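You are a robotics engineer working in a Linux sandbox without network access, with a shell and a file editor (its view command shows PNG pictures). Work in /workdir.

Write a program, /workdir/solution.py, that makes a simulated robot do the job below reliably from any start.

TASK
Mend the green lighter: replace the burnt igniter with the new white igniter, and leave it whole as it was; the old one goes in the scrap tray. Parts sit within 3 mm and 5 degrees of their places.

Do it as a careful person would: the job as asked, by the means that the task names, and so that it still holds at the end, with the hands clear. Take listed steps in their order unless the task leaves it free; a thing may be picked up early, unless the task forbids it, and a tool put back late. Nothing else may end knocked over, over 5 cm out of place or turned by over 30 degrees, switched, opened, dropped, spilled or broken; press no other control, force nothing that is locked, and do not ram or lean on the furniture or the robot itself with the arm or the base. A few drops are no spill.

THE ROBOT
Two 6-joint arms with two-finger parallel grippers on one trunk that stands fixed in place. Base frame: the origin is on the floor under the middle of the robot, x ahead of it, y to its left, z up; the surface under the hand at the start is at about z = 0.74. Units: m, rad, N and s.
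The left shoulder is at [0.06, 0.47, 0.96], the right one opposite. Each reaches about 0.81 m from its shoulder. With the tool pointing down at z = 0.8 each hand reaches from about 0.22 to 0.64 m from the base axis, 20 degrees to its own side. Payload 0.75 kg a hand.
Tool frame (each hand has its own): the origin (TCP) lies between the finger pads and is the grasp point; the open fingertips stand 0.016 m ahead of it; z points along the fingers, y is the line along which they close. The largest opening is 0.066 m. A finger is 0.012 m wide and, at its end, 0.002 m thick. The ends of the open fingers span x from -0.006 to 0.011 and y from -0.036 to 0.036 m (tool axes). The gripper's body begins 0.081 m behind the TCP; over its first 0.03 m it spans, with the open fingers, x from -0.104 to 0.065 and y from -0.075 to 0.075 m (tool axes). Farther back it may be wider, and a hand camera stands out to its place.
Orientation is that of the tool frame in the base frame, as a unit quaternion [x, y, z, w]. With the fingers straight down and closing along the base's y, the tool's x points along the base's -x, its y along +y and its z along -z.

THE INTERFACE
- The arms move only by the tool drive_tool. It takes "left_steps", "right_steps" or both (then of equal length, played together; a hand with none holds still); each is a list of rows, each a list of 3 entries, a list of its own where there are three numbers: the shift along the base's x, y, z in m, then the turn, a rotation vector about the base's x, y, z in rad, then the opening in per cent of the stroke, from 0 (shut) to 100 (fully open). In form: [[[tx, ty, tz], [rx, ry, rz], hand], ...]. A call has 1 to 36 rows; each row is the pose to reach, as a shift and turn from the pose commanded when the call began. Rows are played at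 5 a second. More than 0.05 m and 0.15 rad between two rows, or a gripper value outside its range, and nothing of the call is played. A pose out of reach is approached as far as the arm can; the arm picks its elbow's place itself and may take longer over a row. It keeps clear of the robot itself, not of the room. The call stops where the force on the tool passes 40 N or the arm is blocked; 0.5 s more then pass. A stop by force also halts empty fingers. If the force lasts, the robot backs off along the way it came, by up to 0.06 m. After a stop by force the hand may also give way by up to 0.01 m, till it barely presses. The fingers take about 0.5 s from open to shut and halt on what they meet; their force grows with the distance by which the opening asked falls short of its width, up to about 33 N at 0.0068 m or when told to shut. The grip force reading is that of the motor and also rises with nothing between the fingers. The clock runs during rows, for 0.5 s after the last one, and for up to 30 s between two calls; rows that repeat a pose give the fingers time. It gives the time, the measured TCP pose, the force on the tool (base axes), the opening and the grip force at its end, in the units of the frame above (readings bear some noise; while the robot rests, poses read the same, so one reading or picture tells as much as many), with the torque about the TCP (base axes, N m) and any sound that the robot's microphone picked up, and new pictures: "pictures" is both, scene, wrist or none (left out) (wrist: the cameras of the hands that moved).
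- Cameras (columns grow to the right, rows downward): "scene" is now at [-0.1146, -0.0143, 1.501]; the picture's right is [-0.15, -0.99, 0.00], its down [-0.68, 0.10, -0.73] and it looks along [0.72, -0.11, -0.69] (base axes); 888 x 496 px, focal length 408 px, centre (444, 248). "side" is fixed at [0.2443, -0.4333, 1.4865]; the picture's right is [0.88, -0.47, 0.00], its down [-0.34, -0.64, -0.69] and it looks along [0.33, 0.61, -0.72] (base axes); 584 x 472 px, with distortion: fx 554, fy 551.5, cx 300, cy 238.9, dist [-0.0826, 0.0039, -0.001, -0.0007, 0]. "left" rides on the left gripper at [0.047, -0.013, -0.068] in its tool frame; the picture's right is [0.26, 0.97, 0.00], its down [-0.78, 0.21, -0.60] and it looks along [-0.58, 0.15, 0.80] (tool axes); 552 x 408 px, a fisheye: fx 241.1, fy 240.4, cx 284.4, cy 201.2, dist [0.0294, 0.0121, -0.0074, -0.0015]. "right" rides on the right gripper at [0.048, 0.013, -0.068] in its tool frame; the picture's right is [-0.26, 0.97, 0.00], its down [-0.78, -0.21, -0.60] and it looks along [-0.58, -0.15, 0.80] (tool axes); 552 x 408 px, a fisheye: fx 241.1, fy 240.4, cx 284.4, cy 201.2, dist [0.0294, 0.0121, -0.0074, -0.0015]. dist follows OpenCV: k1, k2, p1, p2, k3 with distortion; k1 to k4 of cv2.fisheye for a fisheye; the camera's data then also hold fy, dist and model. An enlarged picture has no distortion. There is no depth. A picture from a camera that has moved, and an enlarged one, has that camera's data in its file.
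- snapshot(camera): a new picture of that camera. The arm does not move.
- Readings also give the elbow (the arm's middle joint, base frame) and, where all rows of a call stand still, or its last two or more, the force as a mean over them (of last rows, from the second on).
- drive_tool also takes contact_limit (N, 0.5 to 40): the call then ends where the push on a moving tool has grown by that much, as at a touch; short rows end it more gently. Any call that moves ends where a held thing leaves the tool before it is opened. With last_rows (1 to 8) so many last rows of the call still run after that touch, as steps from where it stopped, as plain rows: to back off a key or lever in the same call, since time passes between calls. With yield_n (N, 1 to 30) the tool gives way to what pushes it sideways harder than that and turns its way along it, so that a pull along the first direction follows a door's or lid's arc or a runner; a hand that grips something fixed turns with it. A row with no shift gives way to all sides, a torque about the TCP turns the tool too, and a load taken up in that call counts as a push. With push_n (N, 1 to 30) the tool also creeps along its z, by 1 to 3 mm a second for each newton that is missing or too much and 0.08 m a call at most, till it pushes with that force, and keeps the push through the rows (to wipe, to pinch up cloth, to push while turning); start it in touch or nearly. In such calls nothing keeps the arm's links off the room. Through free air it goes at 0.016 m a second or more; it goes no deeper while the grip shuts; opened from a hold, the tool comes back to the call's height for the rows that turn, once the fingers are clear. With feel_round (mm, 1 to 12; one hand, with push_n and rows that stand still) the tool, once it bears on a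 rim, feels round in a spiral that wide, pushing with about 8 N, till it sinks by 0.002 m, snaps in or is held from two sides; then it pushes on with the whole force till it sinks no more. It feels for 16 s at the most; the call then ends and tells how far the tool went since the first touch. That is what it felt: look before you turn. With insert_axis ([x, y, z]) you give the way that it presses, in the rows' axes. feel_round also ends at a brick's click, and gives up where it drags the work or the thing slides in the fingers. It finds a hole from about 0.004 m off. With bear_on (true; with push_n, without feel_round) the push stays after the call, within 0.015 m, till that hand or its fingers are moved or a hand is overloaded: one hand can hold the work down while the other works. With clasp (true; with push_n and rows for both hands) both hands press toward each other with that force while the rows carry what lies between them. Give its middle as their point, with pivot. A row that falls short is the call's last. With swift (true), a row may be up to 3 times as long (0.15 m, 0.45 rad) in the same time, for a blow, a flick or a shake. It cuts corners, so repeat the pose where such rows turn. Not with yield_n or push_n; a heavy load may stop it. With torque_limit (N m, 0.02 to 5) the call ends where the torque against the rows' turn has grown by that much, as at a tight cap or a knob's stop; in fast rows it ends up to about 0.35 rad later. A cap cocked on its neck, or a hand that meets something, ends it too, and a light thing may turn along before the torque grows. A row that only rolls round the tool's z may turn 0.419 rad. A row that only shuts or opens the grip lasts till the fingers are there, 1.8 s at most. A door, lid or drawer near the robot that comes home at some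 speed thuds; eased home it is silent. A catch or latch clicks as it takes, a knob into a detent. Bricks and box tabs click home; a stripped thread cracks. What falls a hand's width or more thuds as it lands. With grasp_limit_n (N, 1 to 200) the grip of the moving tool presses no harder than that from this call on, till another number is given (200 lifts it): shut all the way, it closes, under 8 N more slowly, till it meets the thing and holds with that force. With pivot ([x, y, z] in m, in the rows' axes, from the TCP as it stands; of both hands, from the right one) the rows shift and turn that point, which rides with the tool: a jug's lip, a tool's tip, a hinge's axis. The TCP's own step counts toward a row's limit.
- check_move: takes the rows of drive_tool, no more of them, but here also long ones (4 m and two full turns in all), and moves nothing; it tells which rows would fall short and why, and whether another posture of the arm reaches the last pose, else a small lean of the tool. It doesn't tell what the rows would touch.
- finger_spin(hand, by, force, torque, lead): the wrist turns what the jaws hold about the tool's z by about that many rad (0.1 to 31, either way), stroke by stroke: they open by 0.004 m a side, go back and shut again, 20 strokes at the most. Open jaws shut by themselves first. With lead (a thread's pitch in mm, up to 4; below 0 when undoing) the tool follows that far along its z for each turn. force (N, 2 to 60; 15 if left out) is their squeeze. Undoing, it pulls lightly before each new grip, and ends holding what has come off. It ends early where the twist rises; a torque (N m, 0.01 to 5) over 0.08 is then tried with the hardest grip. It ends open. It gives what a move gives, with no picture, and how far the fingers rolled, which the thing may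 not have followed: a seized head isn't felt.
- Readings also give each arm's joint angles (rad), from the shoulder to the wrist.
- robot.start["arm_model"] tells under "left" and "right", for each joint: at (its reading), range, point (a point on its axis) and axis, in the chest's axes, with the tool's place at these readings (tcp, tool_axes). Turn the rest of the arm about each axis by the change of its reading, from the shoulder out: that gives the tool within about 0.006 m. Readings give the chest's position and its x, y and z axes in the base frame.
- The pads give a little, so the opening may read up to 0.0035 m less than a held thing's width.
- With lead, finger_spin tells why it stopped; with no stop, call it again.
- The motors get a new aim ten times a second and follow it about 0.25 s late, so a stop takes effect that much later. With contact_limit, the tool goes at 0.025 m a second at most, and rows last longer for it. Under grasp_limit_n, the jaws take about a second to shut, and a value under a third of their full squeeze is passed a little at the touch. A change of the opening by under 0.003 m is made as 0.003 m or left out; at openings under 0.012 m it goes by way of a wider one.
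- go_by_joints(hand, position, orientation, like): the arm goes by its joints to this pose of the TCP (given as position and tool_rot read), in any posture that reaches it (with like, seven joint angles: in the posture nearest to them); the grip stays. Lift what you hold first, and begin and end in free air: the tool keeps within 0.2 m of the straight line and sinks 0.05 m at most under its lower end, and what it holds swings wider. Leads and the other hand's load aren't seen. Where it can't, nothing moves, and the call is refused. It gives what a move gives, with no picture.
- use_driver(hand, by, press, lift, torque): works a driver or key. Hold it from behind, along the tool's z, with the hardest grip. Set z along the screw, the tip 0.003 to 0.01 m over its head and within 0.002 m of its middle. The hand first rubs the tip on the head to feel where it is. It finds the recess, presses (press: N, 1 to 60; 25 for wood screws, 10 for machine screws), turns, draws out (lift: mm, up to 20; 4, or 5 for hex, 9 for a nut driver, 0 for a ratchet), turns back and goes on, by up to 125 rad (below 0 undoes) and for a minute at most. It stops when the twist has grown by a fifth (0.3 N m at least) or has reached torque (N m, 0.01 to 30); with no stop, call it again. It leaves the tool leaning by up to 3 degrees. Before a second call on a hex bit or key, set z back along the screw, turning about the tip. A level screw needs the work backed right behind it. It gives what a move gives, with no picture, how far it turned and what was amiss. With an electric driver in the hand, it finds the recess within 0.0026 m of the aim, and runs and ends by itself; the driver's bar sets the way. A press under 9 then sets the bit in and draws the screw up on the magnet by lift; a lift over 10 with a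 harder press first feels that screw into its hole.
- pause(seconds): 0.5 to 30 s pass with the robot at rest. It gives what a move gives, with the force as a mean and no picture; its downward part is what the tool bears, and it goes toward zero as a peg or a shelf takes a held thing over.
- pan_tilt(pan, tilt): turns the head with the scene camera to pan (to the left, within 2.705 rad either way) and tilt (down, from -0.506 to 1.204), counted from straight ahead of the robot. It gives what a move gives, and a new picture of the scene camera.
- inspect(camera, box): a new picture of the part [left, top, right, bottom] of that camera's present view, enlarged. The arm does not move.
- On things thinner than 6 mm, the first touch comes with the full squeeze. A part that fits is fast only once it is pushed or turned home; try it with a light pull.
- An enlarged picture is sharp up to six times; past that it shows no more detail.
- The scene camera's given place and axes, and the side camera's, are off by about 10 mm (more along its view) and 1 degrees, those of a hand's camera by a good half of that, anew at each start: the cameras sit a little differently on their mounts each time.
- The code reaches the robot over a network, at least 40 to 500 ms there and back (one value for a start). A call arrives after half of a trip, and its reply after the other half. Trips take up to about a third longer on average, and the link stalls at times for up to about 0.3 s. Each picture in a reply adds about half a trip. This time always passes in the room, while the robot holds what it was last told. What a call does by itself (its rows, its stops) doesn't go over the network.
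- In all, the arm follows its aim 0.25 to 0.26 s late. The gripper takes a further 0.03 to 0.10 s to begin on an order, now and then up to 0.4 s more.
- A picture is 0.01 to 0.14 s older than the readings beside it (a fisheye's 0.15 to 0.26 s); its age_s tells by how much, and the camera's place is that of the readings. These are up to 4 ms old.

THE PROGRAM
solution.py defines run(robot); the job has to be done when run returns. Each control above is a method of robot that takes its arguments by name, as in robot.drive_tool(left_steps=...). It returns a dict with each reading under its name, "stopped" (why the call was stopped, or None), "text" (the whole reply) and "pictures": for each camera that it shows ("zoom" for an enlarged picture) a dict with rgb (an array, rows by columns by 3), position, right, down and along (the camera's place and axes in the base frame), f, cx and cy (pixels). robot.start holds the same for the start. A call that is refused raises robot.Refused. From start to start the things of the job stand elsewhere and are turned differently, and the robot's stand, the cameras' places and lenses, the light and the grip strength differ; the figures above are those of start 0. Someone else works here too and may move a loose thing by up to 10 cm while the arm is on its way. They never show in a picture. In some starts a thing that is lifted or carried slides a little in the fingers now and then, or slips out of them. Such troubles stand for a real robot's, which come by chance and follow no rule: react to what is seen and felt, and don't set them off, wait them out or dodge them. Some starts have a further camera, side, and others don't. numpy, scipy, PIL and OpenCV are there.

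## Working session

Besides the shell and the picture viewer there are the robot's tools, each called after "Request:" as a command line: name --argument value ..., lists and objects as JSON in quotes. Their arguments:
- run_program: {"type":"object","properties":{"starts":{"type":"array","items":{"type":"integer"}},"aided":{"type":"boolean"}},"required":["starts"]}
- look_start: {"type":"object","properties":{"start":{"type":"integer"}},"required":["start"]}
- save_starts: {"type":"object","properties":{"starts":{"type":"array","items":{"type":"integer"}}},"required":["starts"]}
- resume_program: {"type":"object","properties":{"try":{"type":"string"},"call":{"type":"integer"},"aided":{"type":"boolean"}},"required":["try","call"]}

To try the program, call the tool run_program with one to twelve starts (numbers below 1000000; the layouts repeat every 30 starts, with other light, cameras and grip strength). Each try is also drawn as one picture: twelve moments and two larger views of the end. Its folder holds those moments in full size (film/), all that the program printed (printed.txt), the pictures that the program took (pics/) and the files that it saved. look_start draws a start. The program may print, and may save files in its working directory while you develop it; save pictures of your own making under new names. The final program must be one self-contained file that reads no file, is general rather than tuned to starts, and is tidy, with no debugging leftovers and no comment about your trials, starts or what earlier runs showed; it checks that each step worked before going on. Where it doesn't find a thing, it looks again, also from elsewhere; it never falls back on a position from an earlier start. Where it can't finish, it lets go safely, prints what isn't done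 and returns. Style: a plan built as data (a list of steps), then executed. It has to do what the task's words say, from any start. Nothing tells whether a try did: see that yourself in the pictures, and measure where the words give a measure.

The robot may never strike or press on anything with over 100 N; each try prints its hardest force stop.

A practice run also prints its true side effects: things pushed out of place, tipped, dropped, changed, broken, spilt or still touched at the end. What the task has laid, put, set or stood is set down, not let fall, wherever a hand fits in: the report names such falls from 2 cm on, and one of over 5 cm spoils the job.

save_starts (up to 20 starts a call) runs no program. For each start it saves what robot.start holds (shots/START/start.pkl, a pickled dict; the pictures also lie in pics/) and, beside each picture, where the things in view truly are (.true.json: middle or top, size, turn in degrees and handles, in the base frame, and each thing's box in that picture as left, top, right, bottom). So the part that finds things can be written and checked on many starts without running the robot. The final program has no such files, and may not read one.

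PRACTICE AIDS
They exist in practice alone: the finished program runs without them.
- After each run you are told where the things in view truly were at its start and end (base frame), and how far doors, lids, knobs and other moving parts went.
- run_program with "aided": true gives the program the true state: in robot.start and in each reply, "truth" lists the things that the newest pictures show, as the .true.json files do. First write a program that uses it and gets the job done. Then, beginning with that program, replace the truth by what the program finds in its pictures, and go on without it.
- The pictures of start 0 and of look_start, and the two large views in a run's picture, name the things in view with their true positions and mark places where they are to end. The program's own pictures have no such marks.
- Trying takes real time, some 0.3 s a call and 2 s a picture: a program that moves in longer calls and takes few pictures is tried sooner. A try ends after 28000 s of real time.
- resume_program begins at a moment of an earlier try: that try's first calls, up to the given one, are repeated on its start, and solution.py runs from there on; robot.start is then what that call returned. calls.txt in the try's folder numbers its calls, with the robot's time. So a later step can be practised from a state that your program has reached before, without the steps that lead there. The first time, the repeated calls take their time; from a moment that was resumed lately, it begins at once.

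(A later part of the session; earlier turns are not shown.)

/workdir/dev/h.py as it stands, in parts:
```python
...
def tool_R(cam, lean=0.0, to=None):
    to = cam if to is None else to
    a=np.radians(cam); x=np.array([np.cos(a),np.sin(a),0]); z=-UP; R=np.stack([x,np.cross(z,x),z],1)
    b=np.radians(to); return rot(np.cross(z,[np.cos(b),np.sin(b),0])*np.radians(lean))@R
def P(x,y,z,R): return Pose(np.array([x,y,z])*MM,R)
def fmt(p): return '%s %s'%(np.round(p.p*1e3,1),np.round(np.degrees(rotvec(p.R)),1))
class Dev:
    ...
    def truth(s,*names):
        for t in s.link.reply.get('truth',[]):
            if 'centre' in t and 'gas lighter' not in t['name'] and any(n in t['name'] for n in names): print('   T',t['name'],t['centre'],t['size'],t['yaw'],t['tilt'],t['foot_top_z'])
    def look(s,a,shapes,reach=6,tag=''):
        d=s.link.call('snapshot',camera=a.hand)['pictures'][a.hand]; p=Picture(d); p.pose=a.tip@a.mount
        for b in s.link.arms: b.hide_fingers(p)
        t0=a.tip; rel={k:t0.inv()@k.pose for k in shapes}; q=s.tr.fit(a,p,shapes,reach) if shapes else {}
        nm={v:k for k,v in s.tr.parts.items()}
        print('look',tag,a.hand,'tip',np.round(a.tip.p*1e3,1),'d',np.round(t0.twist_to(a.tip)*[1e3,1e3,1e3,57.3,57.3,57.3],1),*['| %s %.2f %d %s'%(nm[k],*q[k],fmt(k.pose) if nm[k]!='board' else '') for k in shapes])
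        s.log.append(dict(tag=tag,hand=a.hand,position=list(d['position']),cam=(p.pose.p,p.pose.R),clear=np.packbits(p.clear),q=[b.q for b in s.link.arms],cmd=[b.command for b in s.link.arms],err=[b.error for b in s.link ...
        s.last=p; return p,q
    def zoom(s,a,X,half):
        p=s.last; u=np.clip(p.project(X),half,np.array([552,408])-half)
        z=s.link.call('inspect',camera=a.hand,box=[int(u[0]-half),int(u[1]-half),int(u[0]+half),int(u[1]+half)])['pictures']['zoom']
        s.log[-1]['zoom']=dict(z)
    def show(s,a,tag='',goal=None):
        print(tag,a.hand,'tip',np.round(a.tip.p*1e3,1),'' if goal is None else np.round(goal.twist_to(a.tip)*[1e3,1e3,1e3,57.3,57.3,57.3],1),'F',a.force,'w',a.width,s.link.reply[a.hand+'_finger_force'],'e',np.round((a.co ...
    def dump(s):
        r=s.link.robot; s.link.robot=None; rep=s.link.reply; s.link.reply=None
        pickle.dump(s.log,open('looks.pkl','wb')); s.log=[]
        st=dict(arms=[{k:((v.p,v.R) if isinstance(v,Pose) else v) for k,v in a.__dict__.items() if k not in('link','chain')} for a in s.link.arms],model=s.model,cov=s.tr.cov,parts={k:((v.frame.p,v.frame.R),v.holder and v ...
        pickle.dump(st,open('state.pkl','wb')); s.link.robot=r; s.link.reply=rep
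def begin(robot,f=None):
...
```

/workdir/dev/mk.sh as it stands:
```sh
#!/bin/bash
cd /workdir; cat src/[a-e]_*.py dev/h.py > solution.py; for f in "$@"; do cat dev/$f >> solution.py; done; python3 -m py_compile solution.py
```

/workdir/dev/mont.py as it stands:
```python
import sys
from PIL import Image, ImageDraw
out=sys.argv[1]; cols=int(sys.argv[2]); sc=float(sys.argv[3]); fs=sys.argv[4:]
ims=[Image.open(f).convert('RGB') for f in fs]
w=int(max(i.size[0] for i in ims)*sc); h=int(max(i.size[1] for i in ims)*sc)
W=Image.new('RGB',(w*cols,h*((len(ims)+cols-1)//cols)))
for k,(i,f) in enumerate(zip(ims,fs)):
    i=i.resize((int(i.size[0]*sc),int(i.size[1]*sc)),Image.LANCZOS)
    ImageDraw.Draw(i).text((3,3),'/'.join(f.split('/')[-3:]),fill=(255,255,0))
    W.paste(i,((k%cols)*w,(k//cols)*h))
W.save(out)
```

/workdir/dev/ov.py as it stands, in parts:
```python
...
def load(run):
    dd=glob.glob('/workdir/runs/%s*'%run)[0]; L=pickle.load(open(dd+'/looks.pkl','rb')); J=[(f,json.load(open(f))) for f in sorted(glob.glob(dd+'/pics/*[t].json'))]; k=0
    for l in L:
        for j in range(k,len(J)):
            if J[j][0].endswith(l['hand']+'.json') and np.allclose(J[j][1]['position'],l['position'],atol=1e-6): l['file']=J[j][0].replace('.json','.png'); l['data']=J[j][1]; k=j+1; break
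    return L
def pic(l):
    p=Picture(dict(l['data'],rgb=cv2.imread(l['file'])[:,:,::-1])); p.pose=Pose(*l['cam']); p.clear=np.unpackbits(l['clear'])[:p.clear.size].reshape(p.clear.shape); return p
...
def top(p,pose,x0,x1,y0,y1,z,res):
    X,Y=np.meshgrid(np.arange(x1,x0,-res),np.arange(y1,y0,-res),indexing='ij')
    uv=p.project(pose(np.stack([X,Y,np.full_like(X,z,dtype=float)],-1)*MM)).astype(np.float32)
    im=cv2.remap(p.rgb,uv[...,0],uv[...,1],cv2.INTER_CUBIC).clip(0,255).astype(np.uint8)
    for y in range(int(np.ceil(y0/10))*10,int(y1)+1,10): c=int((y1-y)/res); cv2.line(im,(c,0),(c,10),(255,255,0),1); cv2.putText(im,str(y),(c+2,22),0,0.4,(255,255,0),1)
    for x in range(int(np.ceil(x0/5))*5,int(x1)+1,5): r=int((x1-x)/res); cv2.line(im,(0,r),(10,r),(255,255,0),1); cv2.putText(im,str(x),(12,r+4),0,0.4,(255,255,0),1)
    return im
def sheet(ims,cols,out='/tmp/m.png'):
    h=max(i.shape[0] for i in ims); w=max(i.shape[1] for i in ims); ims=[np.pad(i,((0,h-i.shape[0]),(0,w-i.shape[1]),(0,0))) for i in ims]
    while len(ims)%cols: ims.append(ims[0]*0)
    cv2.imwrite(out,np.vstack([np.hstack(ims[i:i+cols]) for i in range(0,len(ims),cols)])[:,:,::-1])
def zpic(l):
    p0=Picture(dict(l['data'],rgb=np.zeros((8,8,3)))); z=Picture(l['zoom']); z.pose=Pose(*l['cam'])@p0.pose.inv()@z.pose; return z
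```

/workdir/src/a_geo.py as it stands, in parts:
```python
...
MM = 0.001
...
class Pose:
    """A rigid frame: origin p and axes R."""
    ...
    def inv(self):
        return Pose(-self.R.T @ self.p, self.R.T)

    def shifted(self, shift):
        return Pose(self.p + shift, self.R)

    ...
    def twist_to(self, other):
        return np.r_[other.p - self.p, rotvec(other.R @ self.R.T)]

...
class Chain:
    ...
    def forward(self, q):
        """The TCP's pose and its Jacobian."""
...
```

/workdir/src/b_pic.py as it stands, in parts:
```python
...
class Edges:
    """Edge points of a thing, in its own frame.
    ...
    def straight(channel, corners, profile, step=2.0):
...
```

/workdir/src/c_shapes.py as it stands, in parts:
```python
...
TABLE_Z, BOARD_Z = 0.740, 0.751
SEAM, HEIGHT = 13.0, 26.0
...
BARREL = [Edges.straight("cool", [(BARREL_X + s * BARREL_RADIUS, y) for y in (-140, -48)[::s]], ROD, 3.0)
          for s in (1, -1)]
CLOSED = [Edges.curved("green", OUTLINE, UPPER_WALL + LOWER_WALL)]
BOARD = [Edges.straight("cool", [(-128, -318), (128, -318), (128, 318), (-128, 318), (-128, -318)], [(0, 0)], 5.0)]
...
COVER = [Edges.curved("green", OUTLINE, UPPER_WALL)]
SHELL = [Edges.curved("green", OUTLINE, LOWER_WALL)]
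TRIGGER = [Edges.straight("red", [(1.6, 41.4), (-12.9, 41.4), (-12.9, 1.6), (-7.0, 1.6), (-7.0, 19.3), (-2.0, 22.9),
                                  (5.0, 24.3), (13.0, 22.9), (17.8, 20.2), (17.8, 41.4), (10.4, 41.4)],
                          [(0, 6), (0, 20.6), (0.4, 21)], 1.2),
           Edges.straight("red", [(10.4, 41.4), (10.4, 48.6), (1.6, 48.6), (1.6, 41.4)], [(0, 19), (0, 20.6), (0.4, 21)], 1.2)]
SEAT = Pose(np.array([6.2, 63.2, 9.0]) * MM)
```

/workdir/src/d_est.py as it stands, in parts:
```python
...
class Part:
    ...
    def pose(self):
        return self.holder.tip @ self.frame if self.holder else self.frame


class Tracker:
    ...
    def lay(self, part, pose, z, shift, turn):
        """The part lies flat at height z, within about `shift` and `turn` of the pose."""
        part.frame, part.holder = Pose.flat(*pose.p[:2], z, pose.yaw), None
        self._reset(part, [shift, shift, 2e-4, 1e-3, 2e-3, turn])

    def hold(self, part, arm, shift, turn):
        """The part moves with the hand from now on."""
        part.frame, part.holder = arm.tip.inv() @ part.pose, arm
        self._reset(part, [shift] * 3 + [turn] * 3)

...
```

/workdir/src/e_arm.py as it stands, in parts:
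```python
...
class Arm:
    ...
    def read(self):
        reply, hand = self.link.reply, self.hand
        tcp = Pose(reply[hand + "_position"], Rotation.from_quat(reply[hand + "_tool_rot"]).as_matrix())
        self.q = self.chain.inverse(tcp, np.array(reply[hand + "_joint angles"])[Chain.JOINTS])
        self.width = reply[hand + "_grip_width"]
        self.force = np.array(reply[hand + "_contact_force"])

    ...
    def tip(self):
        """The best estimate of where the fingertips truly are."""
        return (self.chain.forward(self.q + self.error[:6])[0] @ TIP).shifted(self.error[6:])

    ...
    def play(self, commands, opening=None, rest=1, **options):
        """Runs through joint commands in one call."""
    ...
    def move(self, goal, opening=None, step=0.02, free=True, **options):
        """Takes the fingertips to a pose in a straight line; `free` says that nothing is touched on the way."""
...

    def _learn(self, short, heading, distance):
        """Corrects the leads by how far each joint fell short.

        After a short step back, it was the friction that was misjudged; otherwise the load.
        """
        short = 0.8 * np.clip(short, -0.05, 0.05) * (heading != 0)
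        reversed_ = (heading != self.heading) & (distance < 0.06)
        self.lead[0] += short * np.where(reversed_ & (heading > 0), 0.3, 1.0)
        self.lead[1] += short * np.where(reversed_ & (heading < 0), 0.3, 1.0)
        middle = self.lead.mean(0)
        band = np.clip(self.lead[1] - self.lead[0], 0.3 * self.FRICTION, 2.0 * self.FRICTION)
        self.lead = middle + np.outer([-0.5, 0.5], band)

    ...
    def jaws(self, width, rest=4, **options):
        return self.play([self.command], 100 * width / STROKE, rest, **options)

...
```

Request:
resume_program --try "028_start0" --call 176 --aided true

```text
start 0: the program ran to its end; ended at 238 s after 66 calls; force stops 0; side effects: gl shell was pushed out of place; gl old igniter is still touched; picture: runs/029_start0/film.png
truly, at the start (base frame, m): white igniter middle [0.485, 0.285, 0.757], turned -90.0 degrees; red trigger middle [0.574, 0.172, 0.764], turned -90.0 degrees; green case cover middle [0.572, 0.202, 0.771], turned -90.0 degrees; nose collar middle [0.565, 0.116, 0.764], turned 88.0 degrees; scrap tray top [0.485, -0.135, 0.755], turned -90.0 degrees; scrap tray middle [0.485, -0.135, 0.762], turned -90.0 degrees; green lighter middle [0.572, 0.146, 0.76], turned -90.0 degrees; gas lighter board middle [0.555, 0.12, 0.745], turned -90.0 degrees
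truly, at the end (base frame, m): gas tank middle [0.355, 0.056, 0.752], turned -92.0 degrees; white igniter middle [0.485, 0.285, 0.757], turned -90.0 degrees; red trigger middle [0.298, -0.067, 0.747], turned -90.0 degrees; green case cover middle [0.362, 0.244, 0.746], turned -90.0 degrees; nose collar middle [0.349, -0.166, 0.752], turned 0.0 degrees; burnt igniter middle [0.367, 0.013, 0.774], turned -92.0 degrees; scrap tray top [0.485, -0.135, 0.755], turned -90.0 degrees; green lighter middle [0.358, -0.053, 0.749], turned -92.0 degrees; scrap tray middle [0.485, -0.135, 0.762], turned -90.0 degrees; gas lighter board middle [0.555, 0.12, 0.745], turned -90.0 degrees; gas lighter leaflet middle [0.807, 0.122, 0.873], turned -88.0 degrees
look  right tip [368.1  17.3 767.1] d [-0.   0.3  0.   0.  -0.   0. ] | lighter 0.99 106 [361.4 -46.2 740. ] [-0.   0.  -2.1]
TEST 0 0 [ 6.2 62.  17.8] [ 6.4 62.2 17.3] [ 6.8 62.4 16.3] [ 7.  62.8 16.3] [-4.8 -5.4  4.5] []
   T burnt igniter [0.37, 0.017, 0.755] [0.041, 0.012, 0.012] -92.0 1 [0.749, 0.761]
look  right tip [371.7  17.5 770.2] d [ 0.1  0.5  0.2  0.  -0.  -0. ] | lighter 0.99 100 [361.1 -48.  740. ] [-0.  0. -2.]
TEST 1 0 [ 8.5 62.4 20. ] [ 8.1 62.6 16.4] [ 7.9 62.9 16.3] [ 7.9 63.  16.2] [-6.9 -8.   7.7] []
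   T burnt igniter [0.371, 0.015, 0.755] [0.041, 0.012, 0.012] -92.0 1 [0.749, 0.761]
look  right tip [368.8  13.9 768.5] d [-0.   0.3  0.3  0.  -0.   0. ] | lighter 0.99 106 [361.8 -49.2 739.9] [-0.  -0.  -2.5]
TEST -1 0 [ 5.2 62.5 18.9] [ 5.3 63.1 17.9] [ 6.2 62.7 16.8] [ 6.2 62.9 16.7] [-4.5 -7.4  5.9] []
   T burnt igniter [0.37, 0.013, 0.755] [0.041, 0.012, 0.012] -92.0 0 [0.749, 0.761]
look  right tip [367.5  13.8 767.9] d [ 0.2  0.  -0.1 -0.  -0.   0. ] | lighter 0.99 106 [360.5 -49.6 740. ] [ 0.   0.  -2.3]
TEST -2 0 [ 5.  62.7 20.1] [ 4.7 62.2 16.6] [ 5.1 63.1 16.1] [ 5.3 63.4 16.1] [ 2.2  1.4 10.1] []
   T burnt igniter [0.367, 0.014, 0.755] [0.041, 0.012, 0.012] -92.0 1 [0.749, 0.761]
look  right tip [369.6  13.6 767.1] d [ 0.3  0.2 -0.   0.  -0.   0. ] | lighter 0.99 99 [358.3 -51.  740. ] [-0.   0.  -2.4]
TEST 0 1.5 [ 7.3 65.7 20. ] [ 7.3 65.7 20. ] [ 7.3 65.8 20. ] [ 7.3 65.9 19.9] [-2.5 -4.4  9.2] []
   T burnt igniter [0.367, 0.014, 0.759] [0.041, 0.012, 0.012] -92.0 1 [0.753, 0.765]
look  right tip [366.6   7.9 767.2] d [-0.1 -0.3 -0.1 -0.   0.  -0. ] | lighter 0.99 95 [358.7 -49.5 740. ] [ 0.   0.  -2.2]
TEST 0 -1.5 [ 6.2 60.9 17.6] [ 6.4 60.7 16.8] [ 7.1 62.4 16.3] [ 7.2 63.2 16.1] [ 0.4 -0.5  7.2] []
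   T burnt igniter [0.367, 0.013, 0.755] [0.041, 0.012, 0.012] -92.0 1 [0.749, 0.761]
```

```bash
cd /workdir && tail -1 runs/029_start0/calls.txt | cut -c1-150; cat > dev/f10.py <<'E'
def descend(a,g,zs):
    for z in zs: a.move(g(z))
def run(robot):
    d=begin(robot,'029_start0'); L,R,tr=d.L,d.R,d.tr
    RL=tool_R(-90,24); RR=tool_R(90,24); S={d.lighter:SHELL}; B={d.board:BOARD}
    R.move(R.tip.shifted([0,0,0.03]))
    t=lambda z:P(485,-135,755+z,RR)
    R.move(P(470,-190,880,RR)); d.look(R,B,8); R.move(t(70)); d.look(R,B,8); descend(R,t,(30,15,9,7)); d.show(R,'tray'); d.truth('burnt'); R.jaws(0.025); R.move(t(60)); d.look(R,B); d.truth('burnt')
    R.move(P(330,-200,860,RR))
    n=lambda z:P(485,284,751+z,RL)
    L.move(P(470,330,900,RL),opening=40); d.look(L,B,8); L.move(n(70)); d.look(L,B,8); L.move(n(35)); d.look(L,B); d.zoom(L,np.array([.485,.285,.757]),70)
    descend(L,n,(16,10,7.5)); d.look(L,B); L.jaws(0); d.show(L,'grip'); d.look(L,B); L.move(n(40)); d.look(L,B); d.zoom(L,L.tip.p,70); d.truth('white')
    g=lambda z:d.lighter.pose@P(6.2,62,z,RL)
    tr.lay(d.lighter,d.lighter.pose,TABLE_Z,0.003,0.02)
    L.move(g(70)); d.look(L,S,12); L.move(g(40)); d.look(L,S);  L.move(g(30)); d.look(L,S); d.zoom(L,L.tip.p,70); d.truth('white','green l')
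    d.dump()
E
dev/mk.sh f10.py
```

```text
242 238.4 s drive_tool
```

Request:
resume_program --try "029_start0" --call 242 --aided true

```text
start 0: the program ran to its end; ended at 276 s after 36 calls; force stops 0; side effects: gl shell was pushed out of place; gl igniter is still touched; picture: runs/030_start0/film.png
truly, at the start (base frame, m): white igniter middle [0.485, 0.285, 0.757], turned -90.0 degrees; red trigger middle [0.574, 0.172, 0.764], turned -90.0 degrees; green case cover middle [0.572, 0.202, 0.771], turned -90.0 degrees; nose collar middle [0.565, 0.116, 0.764], turned 88.0 degrees; scrap tray top [0.485, -0.135, 0.755], turned -90.0 degrees; scrap tray middle [0.485, -0.135, 0.762], turned -90.0 degrees; green lighter middle [0.572, 0.146, 0.76], turned -90.0 degrees; gas lighter board middle [0.555, 0.12, 0.745], turned -90.0 degrees
truly, at the end (base frame, m): gas tank middle [0.355, 0.056, 0.752], turned -92.0 degrees; white igniter middle [0.365, 0.012, 0.767], turned -92.0 degrees; red trigger middle [0.298, -0.067, 0.747], turned -90.0 degrees; green case cover middle [0.362, 0.244, 0.746], turned -90.0 degrees; nose collar middle [0.349, -0.166, 0.752], turned 0.0 degrees; burnt igniter middle [0.487, -0.136, 0.761], turned -90.0 degrees; scrap tray top [0.485, -0.135, 0.755], turned -90.0 degrees; green lighter middle [0.358, -0.053, 0.749], turned -92.0 degrees; scrap tray middle [0.485, -0.135, 0.762], turned -90.0 degrees; gas lighter board middle [0.555, 0.12, 0.745], turned -90.0 degrees; gas lighter leaflet middle [0.807, 0.122, 0.873], turned -88.0 degrees
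look  right tip [ 470.8 -181.9  883.7] d [-1.8  3.4 -1.8  0.2  0.7  0.3] | board 0.96 89 
look  right tip [ 483.4 -136.4  821.5] d [ 0.3 -0.3  0.7 -0.  -0.   0. ] | board 1.00 54 
tray right tip [ 485.8 -135.7  760.5]  F [3.4 1.3 4.3] w 0.0107 33.2 e [ -3.  23. -18.  36.   8. -35.]  []
   T burnt igniter [0.487, -0.136, 0.761] [0.041, 0.012, 0.012] -90.0 0 [0.755, 0.767]
look  right tip [ 484.9 -134.2  817. ] d [-0.1  0.1 -0.1  0.   0.  -0. ] | board 1.00 59 
   T burnt igniter [0.487, -0.136, 0.761] [0.041, 0.012, 0.012] -90.0 0 [0.755, 0.767]
look  left tip [468.5 326.9 897.1] d [-1.  -1.4  0.8 -0.2  0.1  0. ] | board 1.00 119 
look  left tip [483.  285.6 820. ] d [ 0.2 -0.3  0.5 -0.  -0.1 -0. ] | board 1.00 81 
look  left tip [485.6 284.5 785.5] d [-0.1 -0.2 -0.2 -0.   0.   0. ] | board 1.00 50 
look  left tip [485.1 284.3 757.4] d [-0.3 -0.   0.3  0.   0.   0. ] | board 1.00 43 
grip left tip [485.9 284.4 757.6]  F [-2.7  0.9  2.7] w 0.0107 32.7 e [ -8.  14. -18.  22.   8. -25.]  []
look  left tip [486.1 284.4 757.6] d [ 0.2  0.  -0.   0.  -0.   0. ] | board 1.00 37 
look  left tip [486.2 283.3 794.4] d [ 0.   0.1  0.  -0.   0.   0. ] | board 1.00 55 
   T white igniter [0.486, 0.284, 0.794] [0.041, 0.012, 0.012] -90.0 0 [0.788, 0.8]
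look  left tip [365.7  15.9 802.3] d [ 0.2  1.1 -1.4  0.1  0.  -0.1] | lighter 0.99 113 [356.8 -52.1 740. ] [ 0.   0.  -2.3]
look  left tip [366.1   9.4 780.5] d [ 0.1 -0.   0.1 -0.   0.   0. ] | lighter 0.99 108 [356.8 -52.2 740. ] [ 0.  -0.  -2.3]
look  left tip [364.7  10.  769.8] d [-0.  -0.6  0.9 -0.1 -0.1 -0. ] | lighter 0.99 108 [356.9 -52.2 740. ] [ 0.  -0.  -2.3]
   T white igniter [0.365, 0.011, 0.768] [0.041, 0.012, 0.012] -92.0 0 [0.762, 0.775]
   T green lighter [0.358, -0.053, 0.749] [0.294, 0.054, 0.018] -92.0 0 [0.74, 0.758]
```

```bash
cd /workdir && ls runs/030_start0/pics; python3 dev/mont.py /tmp/m.png 4 0.85 $(ls runs/030_start0/pics/*.png | tail -16)
```

```text
287_right.json
287_right.png
289_right.json
289_right.png
296_right.json
296_right.png
300_left.json
300_left.png
302_left.json
302_left.png
304_left.json
304_left.png
305_zoom.json
305_zoom.png
309_left.json
309_left.png
311_left.json
311_left.png
313_left.json
313_left.png
314_zoom.json
314_zoom.png
317_left.json
317_left.png
319_left.json
319_left.png
321_left.json
321_left.png
322_zoom.json
322_zoom.png
```

View /tmp/m.png

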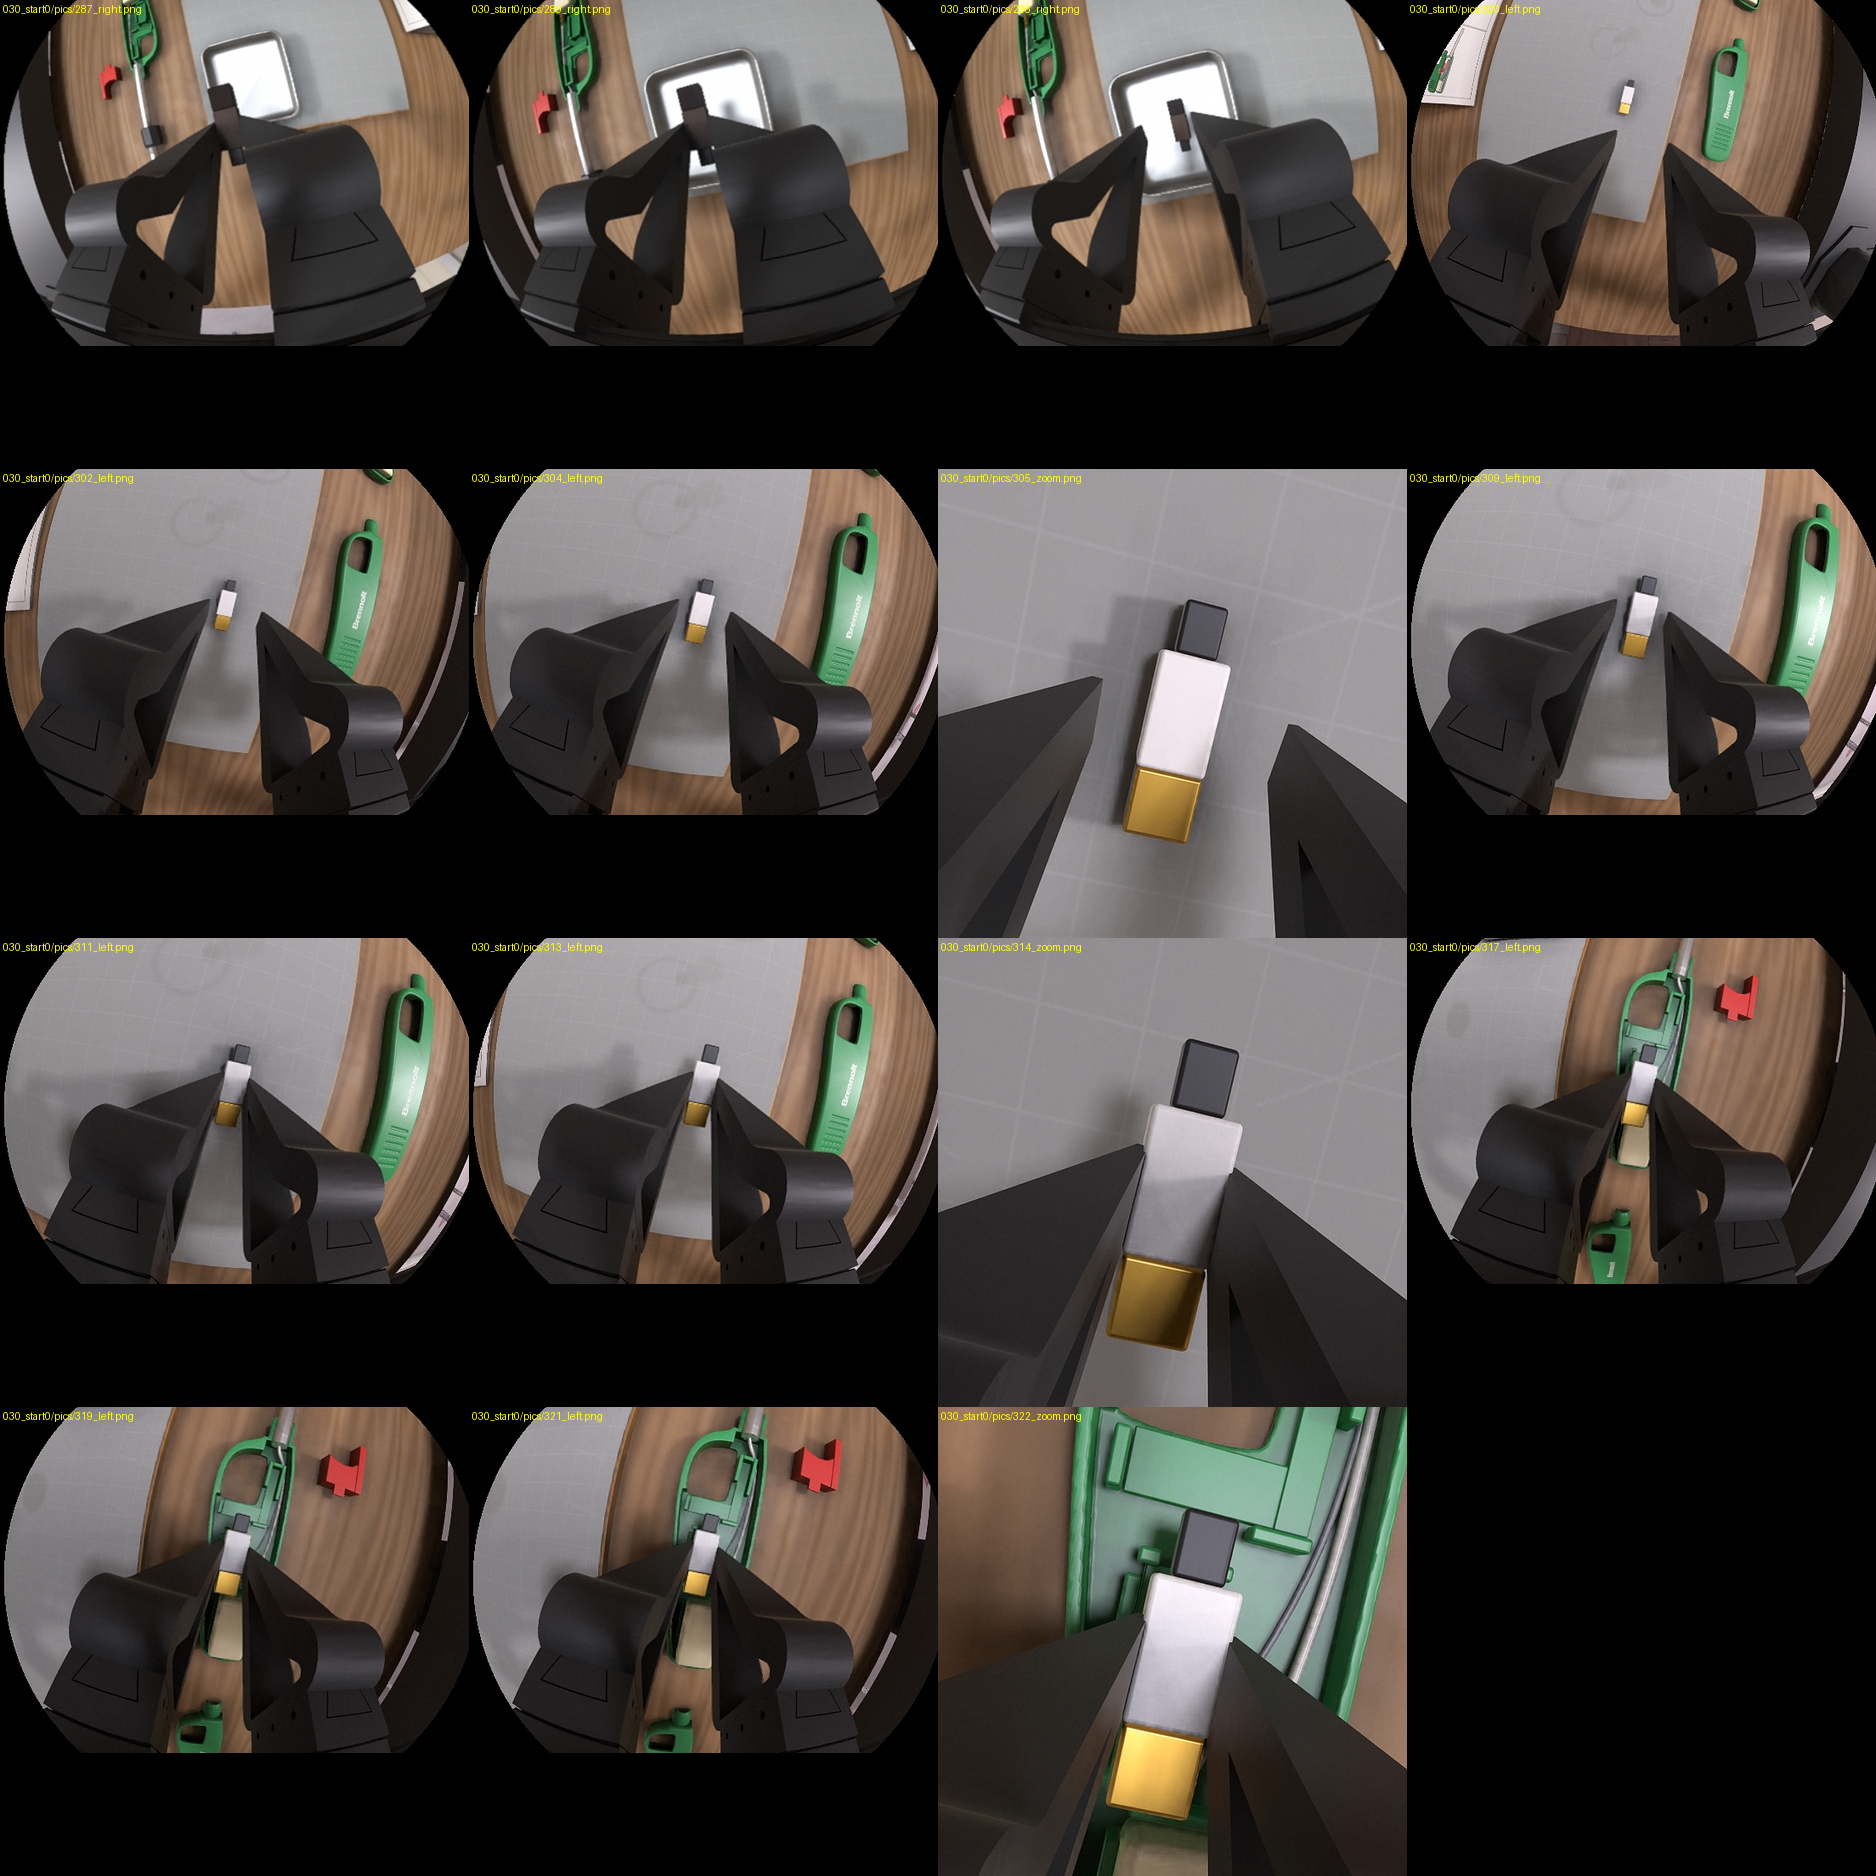

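```bash
cd /workdir && cat > /tmp/a.py <<'E'
exec(open('dev/ov.py').read())
L=load('030')
ims=[]
zs=[l for l in L if 'zoom' in l]
ims.append(top(zpic(zs[0]),Pose((0.485,0.285,0.751)),-12,12,-28,28,12,0.06))
ims.append(top(zpic(zs[1]),Pose((0.486,0.284,0.788)),-12,12,-28,28,12,0.06))
ims.append(top(pic(L[0]),Pose((0.485,-0.135,0.751)),-60,60,-70,70,22,0.2))
ims.append(top(pic(L[2]),Pose((0.485,-0.135,0.751)),-60,60,-70,70,22,0.2))
sheet(ims,2)
E
python3 /tmp/a.py
```

```text
(no output)
```

View /tmp/m.png

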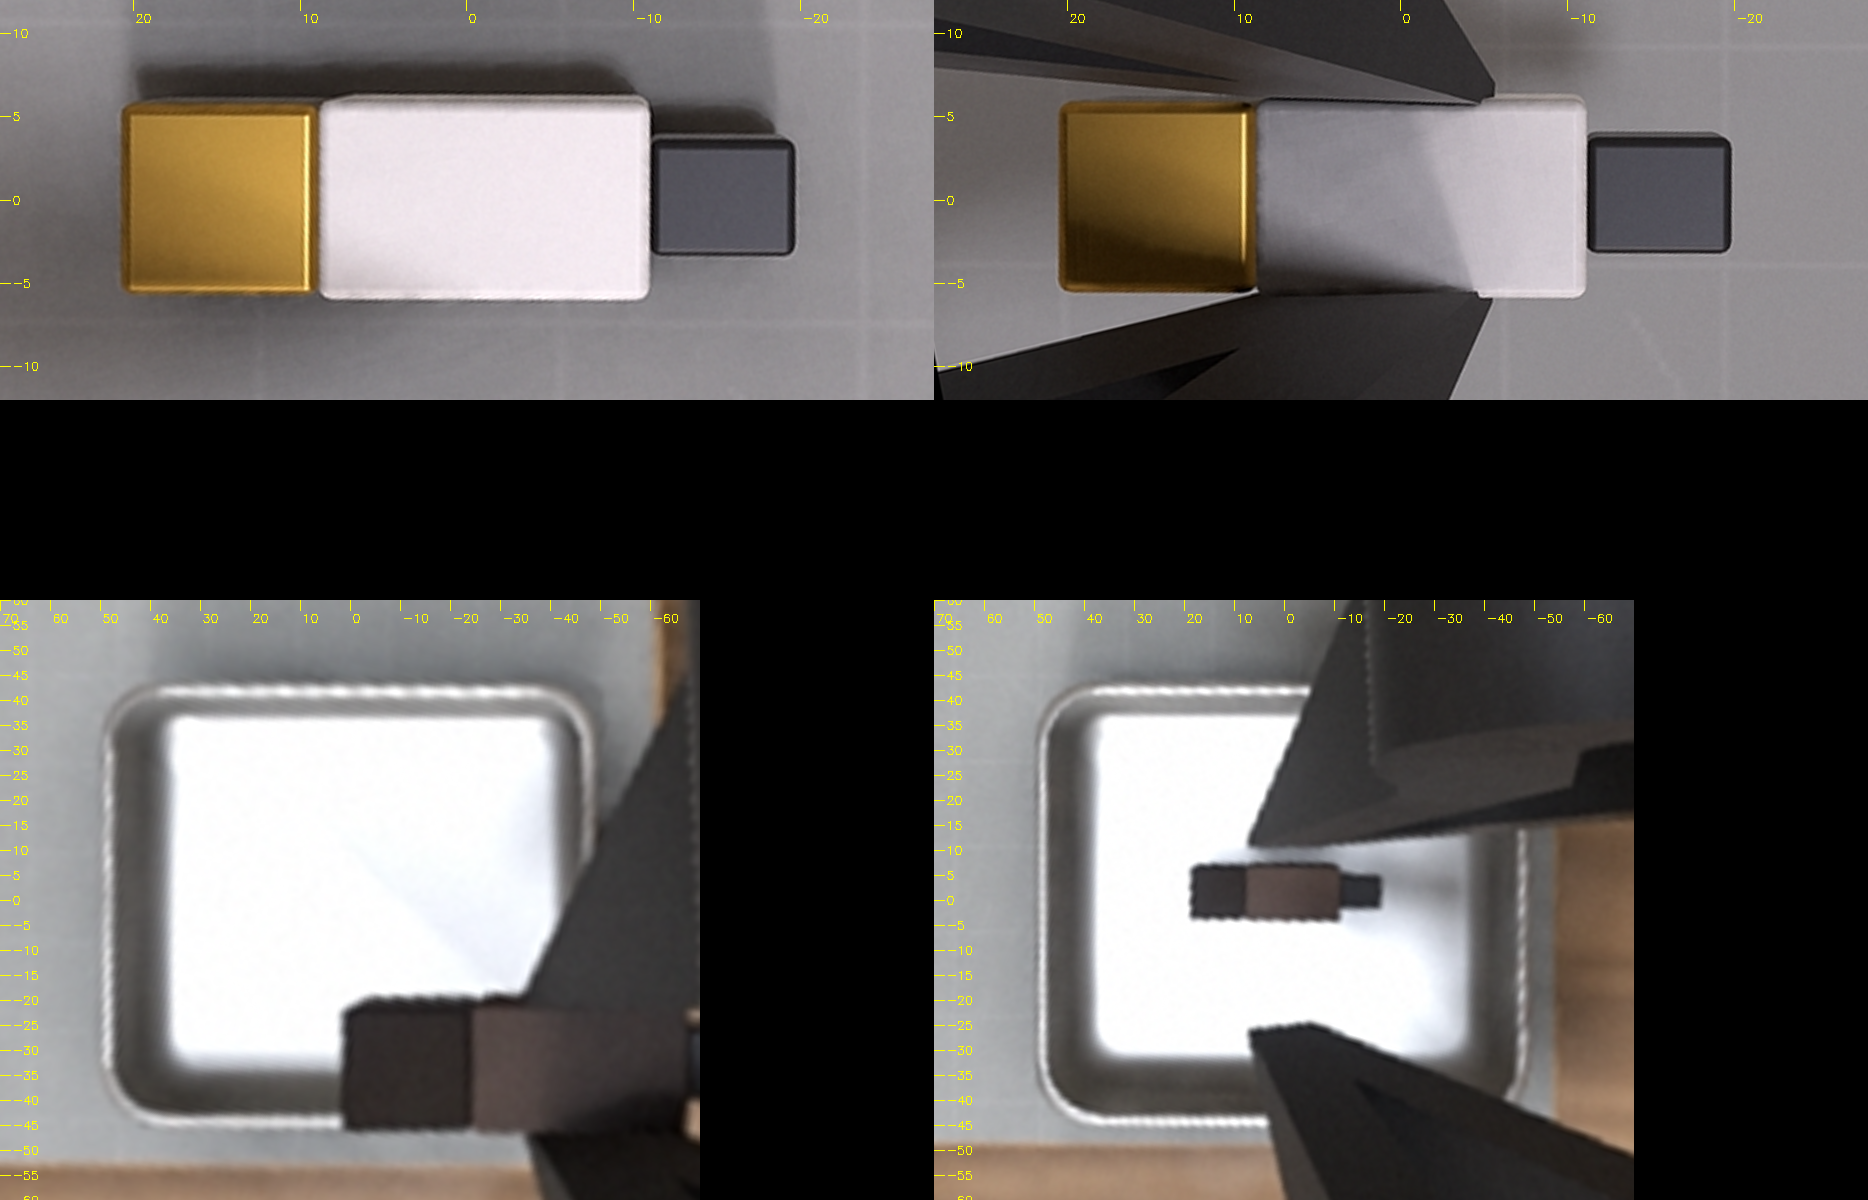

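```bash
cd /workdir && cat >> src/c_shapes.py <<'E'
IGNITER = [Edges.straight("warm", [(5.7, 8.8), (5.7, 20.5), (-5.7, 20.5), (-5.7, 8.8)], [(0, 0.5), (0, 11.5)], 0.8),
           Edges.straight("warm", [(-5.7, 8.8), (5.7, 8.8)], [(0, 11.7)], 0.8),
           Edges.straight("light", [(-6, 8.8), (-6, -11), (6, -11), (6, 8.8)], [(0, 11.6)], 0.8),
           Edges.straight("dark", [(-3.6, -12), (-3.6, -20.4), (3.6, -20.4), (3.6, -12)], [(0, 2.6), (0, 9.4)], 0.8)]
E
tail -1 runs/030_start0/calls.txt; cat > dev/f11.py <<'E'
def descend(a,g,zs,**k):
    for z in zs: a.move(g(z),**k)
def rel(d,p): return fmt(d.lighter.pose.inv()@p)
def run(robot):
    d=begin(robot,'030_start0'); L,R,tr=d.L,d.R,d.tr
    RL=tool_R(-90,24); RR=tool_R(90,24); S={d.lighter:SHELL}; B={d.board:BOARD}
    d.new.frame=L.tip@P(0,-0.6,6.5,RL).inv(); tr.hold(d.new,L,0.001,0.02); d.look(L,{d.new:IGNITER,d.lighter:SHELL})
    g=lambda z:d.lighter.pose@SEAT.shifted([0,-0.0003,z*MM])@d.new.frame.inv()
    descend(L,g,(9,6.5,5)); d.look(L,{d.new:IGNITER,d.lighter:SHELL}); print(rel(d,d.new.pose))
    for z in (3,1,-1): L.move(g(z),free=False); print(rel(d,d.new.pose),L.force,d.link.heard)
    L.jaws(0.022); L.move(L.tip.shifted([0,0,0.02])); tr.lay(d.lighter,d.lighter.pose,TABLE_Z,0.002,0.02); tr.lay(d.new,d.lighter.pose@SEAT,TABLE_Z+0.009,0.002,0.03); d.look(L,{d.new:IGNITER,d.lighter:SHELL}); print(rel(d,d.new.pose)); d.zoom(L,d.new.pose.p,70); d.truth('white')
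    L.move(d.lighter.pose@P(0,200,110,RL))
    t=lambda z:d.trigger.pose@P(2.45,31,z,RR)
    T={d.trigger:TRIGGER,d.lighter:SHELL}
    tr.lay(d.trigger,d.trigger.pose,TABLE_Z-6*MM,0.004,0.03)
    R.move(t(70),opening=62); d.look(R,T,16); R.move(t(40)); d.look(R,T); descend(R,t,(24,19,16.5)); R.jaws(0); tr.hold(d.trigger,R,0.001,0.02); R.move(R.tip.shifted([0,0,0.04]))
    g=lambda z:d.lighter.pose.shifted([0,0,z*MM])@d.trigger.frame.inv()
    descend(R,g,(35,22)); d.look(R,T); descend(R,g,(15,12,10)); d.look(R,T); print(rel(d,d.trigger.pose))
    for z in (7,4,1.5,-1): R.move(g(z),free=False); print(rel(d,d.trigger.pose),R.force,d.link.heard)
    R.jaws(0.041); R.move(R.tip.shifted([0,0,0.02])); tr.lay(d.lighter,d.lighter.pose,TABLE_Z,0.002,0.02); tr.lay(d.trigger,d.lighter.pose,TABLE_Z,0.002,0.03); d.look(R,T); print(rel(d,d.trigger.pose)); d.zoom(R,d.lighter.pose([0,0.03,0.01]),75); d.truth('white','trigger','green l')
    R.move(d.lighter.pose@P(0,-80,80,RR))
    d.dump()
E
dev/mk.sh f11.py
```

```text
278 276.0 s inspect
```

Request:
resume_program --try "030_start0" --call 278 --aided true

```text
start 0: the program ran to its end; ended at 315 s after 38 calls; force stops 0; side effects: gl shell was pushed out of place; picture: runs/031_start0/film.png
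truly, at the start (base frame, m): white igniter middle [0.485, 0.285, 0.757], turned -90.0 degrees; red trigger middle [0.574, 0.172, 0.764], turned -90.0 degrees; green case cover middle [0.572, 0.202, 0.771], turned -90.0 degrees; nose collar middle [0.565, 0.116, 0.764], turned 88.0 degrees; scrap tray top [0.485, -0.135, 0.755], turned -90.0 degrees; scrap tray middle [0.485, -0.135, 0.762], turned -90.0 degrees; green lighter middle [0.572, 0.146, 0.76], turned -90.0 degrees; gas lighter board middle [0.555, 0.12, 0.745], turned -90.0 degrees
truly, at the end (base frame, m): gas tank middle [0.356, 0.054, 0.752], turned -92.0 degrees; white igniter middle [0.366, 0.009, 0.755], turned -92.0 degrees; red trigger middle [0.362, -0.029, 0.753], turned -92.0 degrees; green case cover middle [0.362, 0.244, 0.746], turned -90.0 degrees; nose collar middle [0.349, -0.166, 0.752], turned 0.0 degrees; burnt igniter middle [0.487, -0.136, 0.761], turned -90.0 degrees; scrap tray top [0.485, -0.135, 0.755], turned -90.0 degrees; green lighter middle [0.358, -0.055, 0.749], turned -92.0 degrees; scrap tray middle [0.485, -0.135, 0.762], turned -90.0 degrees; gas lighter board middle [0.555, 0.12, 0.745], turned -90.0 degrees; gas lighter leaflet middle [0.807, 0.122, 0.873], turned -88.0 degrees
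look  left tip [364.7  10.9 768.5] d [-0.1  0.2 -0.5  0.1  0.  -0. ] | new 0.92 82 [364.7  11.8 761.8] [ 0.4  0.1 -2.6] | lighter 0.99 109 [356.9 -52.1 740. ] [ 0.  -0.  -2.3]
look  left tip [366.1   9.7 760.6] d [ 0.   0.1  0.1 -0.   0.   0. ] | new 0.99 88 [366.2  10.6 753.9] [ 0.2 -0.2 -2.2] | lighter 0.98 109 [356.8 -52.2 740. ] [ 0.  -0.  -2.3]
[ 6.9 63.1 13.9] [ 0.2 -0.2  0.1]
[ 7.6 62.3 13.3] [-0.1 -0.5  0.1] [ 1.7 -1.9  2.7] []
[ 7.8 61.8 12.9] [-0.4 -0.5 -0. ] [ 2.2 -3.2  8.3] []
[ 7.9 61.5 12.9] [-0.5 -0.5  0.2] [-4.7  6.3  6.8] []
look  left tip [372.6   6.2 784.8] d [-0.1  0.4 -0.2  0.  -0.  -0.1] | new 0.60 79 [364.9  10.4 749. ] [ 0.  -0.   1.1] | lighter 0.99 143 [357.5 -52.6 740. ] [ 0.   0.  -2.4]
[ 4.7 63.2  9.1] [ 0.  -0.   3.5]
   T white igniter [0.366, 0.01, 0.757] [0.041, 0.012, 0.012] -89.0 20 [0.749, 0.764]
look  right tip [294.6 -62.6 796.1] d [-0.2 -0.3  1.7  0.1 -0.4  0.3] | trigger 0.79 99 [294.7 -90.4 734.1] [ 0.   0.  -0.3] | lighter 0.99 90 [357.7 -51.9 739.9] [-0.   0.  -2.5]
look  right tip [298.6 -61.1 772.6] d [ 0.2 -0.2 -0.2  0.1 -0.2  0. ] | trigger 0.87 109 [294.9 -90.4 734.1] [ 0.  -0.  -0.2] | lighter 1.00 80 [357.8 -51.8 739.9] [-0.   0.  -2.5]
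look  right tip [360.9 -21.1 776.2] d [ 0.2  0.  -0.4 -0.1  0.1 -0.3] | trigger 0.87 83 [357.  -51.8 760.8] [-0.1 -0.2 -2.8] | lighter 0.88 99 [357.9 -51.9 739.9] [ 0.   0.  -2.4]
look  right tip [361.6 -20.8 765.3] d [ 0.3  0.2  0.   0.  -0.  -0. ] | trigger 0.92 87 [357.9 -51.3 750. ] [ 0.4 -0.2 -2.4] | lighter 0.99 104 [357.9 -51.9 739.9] [ 0.   0.  -2.4]
[-0.   0.6 10.1] [ 0.4 -0.2  0. ]
[-0.  -0.8  6.3] [-0.4  0.   0. ] [-6.2 -8.5  2.7] []
[-0.8 -0.4  4.7] [-0.1  0.1 -0.1] [1.5 2.9 5. ] []
[-0.9 -0.4  1.1] [-0.1  0.3  0. ] [-3.2 -4.7  4.2] []
[0.5 1.  0.5] [ 0.2  0.1 -0.1] [-1.9 -3.5  4.9] []
look  right tip [362.  -20.1 776.3] d [-0.1  0.3 -0.3  0.   0.1 -0. ] | trigger 0.91 114 [357.6 -52.1 740.1] [ 0.  -0.  -2.7] | lighter 0.99 131 [358.3 -53.2 740. ] [-0.  -0.  -2.3]
[-0.7  1.1  0.1] [ 0.  -0.  -0.4]
   T white igniter [0.366, 0.009, 0.755] [0.041, 0.012, 0.012] -92.0 0 [0.749, 0.761]
   T red trigger [0.362, -0.029, 0.753] [0.047, 0.031, 0.015] -92.0 0 [0.746, 0.761]
   T green lighter [0.358, -0.055, 0.749] [0.294, 0.054, 0.018] -92.0 0 [0.74, 0.758]
```

```bash
cd /workdir && tail -1 runs/031_start0/calls.txt; python3 - <<'E'
import re
s=open('src/e_arm.py').read()
s=s.replace('''    def _learn(self''','''    def ease(self, goal, opening=None, free=True):
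        """A short, exact step, made with the shoulder and the wrist alone; the other joints stay stuck."""
        fine = [1, 3, 4, 5]
        tcp, J = self.chain.forward(self.q + self.error[:6])
        J[:3] += np.cross(J[3:].T, self.tip.p - tcp.p).T
        change = np.zeros(6)
        change[fine] = np.linalg.solve(J[np.ix_([0, 1, 2, 5], fine)], self.tip.twist_to(goal)[[0, 1, 2, 5]])
        turns = np.abs(change) > 0.0004
        heading, q = np.sign(change) * turns, self.q + change * turns
        lead = np.where(turns, np.where(change > 0, self.lead[1], self.lead[0]), self.command - self.q)
        lead[[0, 2]] = self.lead.mean(0)[[0, 2]]
        reply = self.play([q + lead], opening)
        if free and not reply["stopped"]:
            self._learn(q - self.q, heading, np.abs(change).max())
        self.heading = np.where(turns, heading, self.heading)
        return reply

    def _learn(self''')
open('src/e_arm.py','w').write(s)
E
cat > dev/f12.py <<'E'
def descend(a,g,zs,**k):
    for z in zs: a.move(g(z),**k)
def rel(d,p): return fmt(d.lighter.pose.inv()@p)
def run(robot):
    d=begin(robot,'031_start0'); L,R,tr=d.L,d.R,d.tr
    RL=tool_R(-90,24); RR=tool_R(90,24); S={d.lighter:SHELL}; B={d.board:BOARD}
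    R.move(d.lighter.pose@P(0,-110,90,RR))
    c=lambda z:d.cover.pose@P(1.8,22,z,RL)
    tr.lay(d.cover,d.cover.pose,TABLE_Z-SEAM*MM,0.004,0.03); C={d.cover:COVER}
    L.move(c(80),opening=100); d.look(L,C,16); L.move(c(45)); d.look(L,C); descend(L,c,(30,24))
    for z in (21,19,17.5): L.ease(c(z)); d.show(L,'ease',c(z))
    L.jaws(0); tr.hold(d.cover,L,0.001,0.02); L.move(L.tip.shifted([0,0,0.05])); d.look(L,C)
    g=lambda z:d.lighter.pose.shifted([0,0,z*MM])@d.cover.frame.inv()
    L.move(g(40).shifted([0,0.11,0])); d.look(L,{d.lighter:SHELL+BARREL,d.cover:COVER}); L.move(g(30)); d.look(L,{d.lighter:BARREL,d.cover:COVER})
    descend(L,g,(20,14))
    for z in (11,9,7,5,3.5,2,0.5,-1): L.ease(g(z),free=z>8); print(z,rel(d,d.cover.pose),L.force,d.link.heard)
    d.look(L,{d.lighter:BARREL,d.cover:COVER}); d.truth('green')
    L.jaws(0.066); L.move(L.tip.shifted([0,0,0.03])); d.truth('green'); d.look(L,{d.lighter:CLOSED+BARREL}); d.truth('green')
    d.dump()
E
dev/mk.sh f12.py
```

```text
316 315.4 s drive_tool
```

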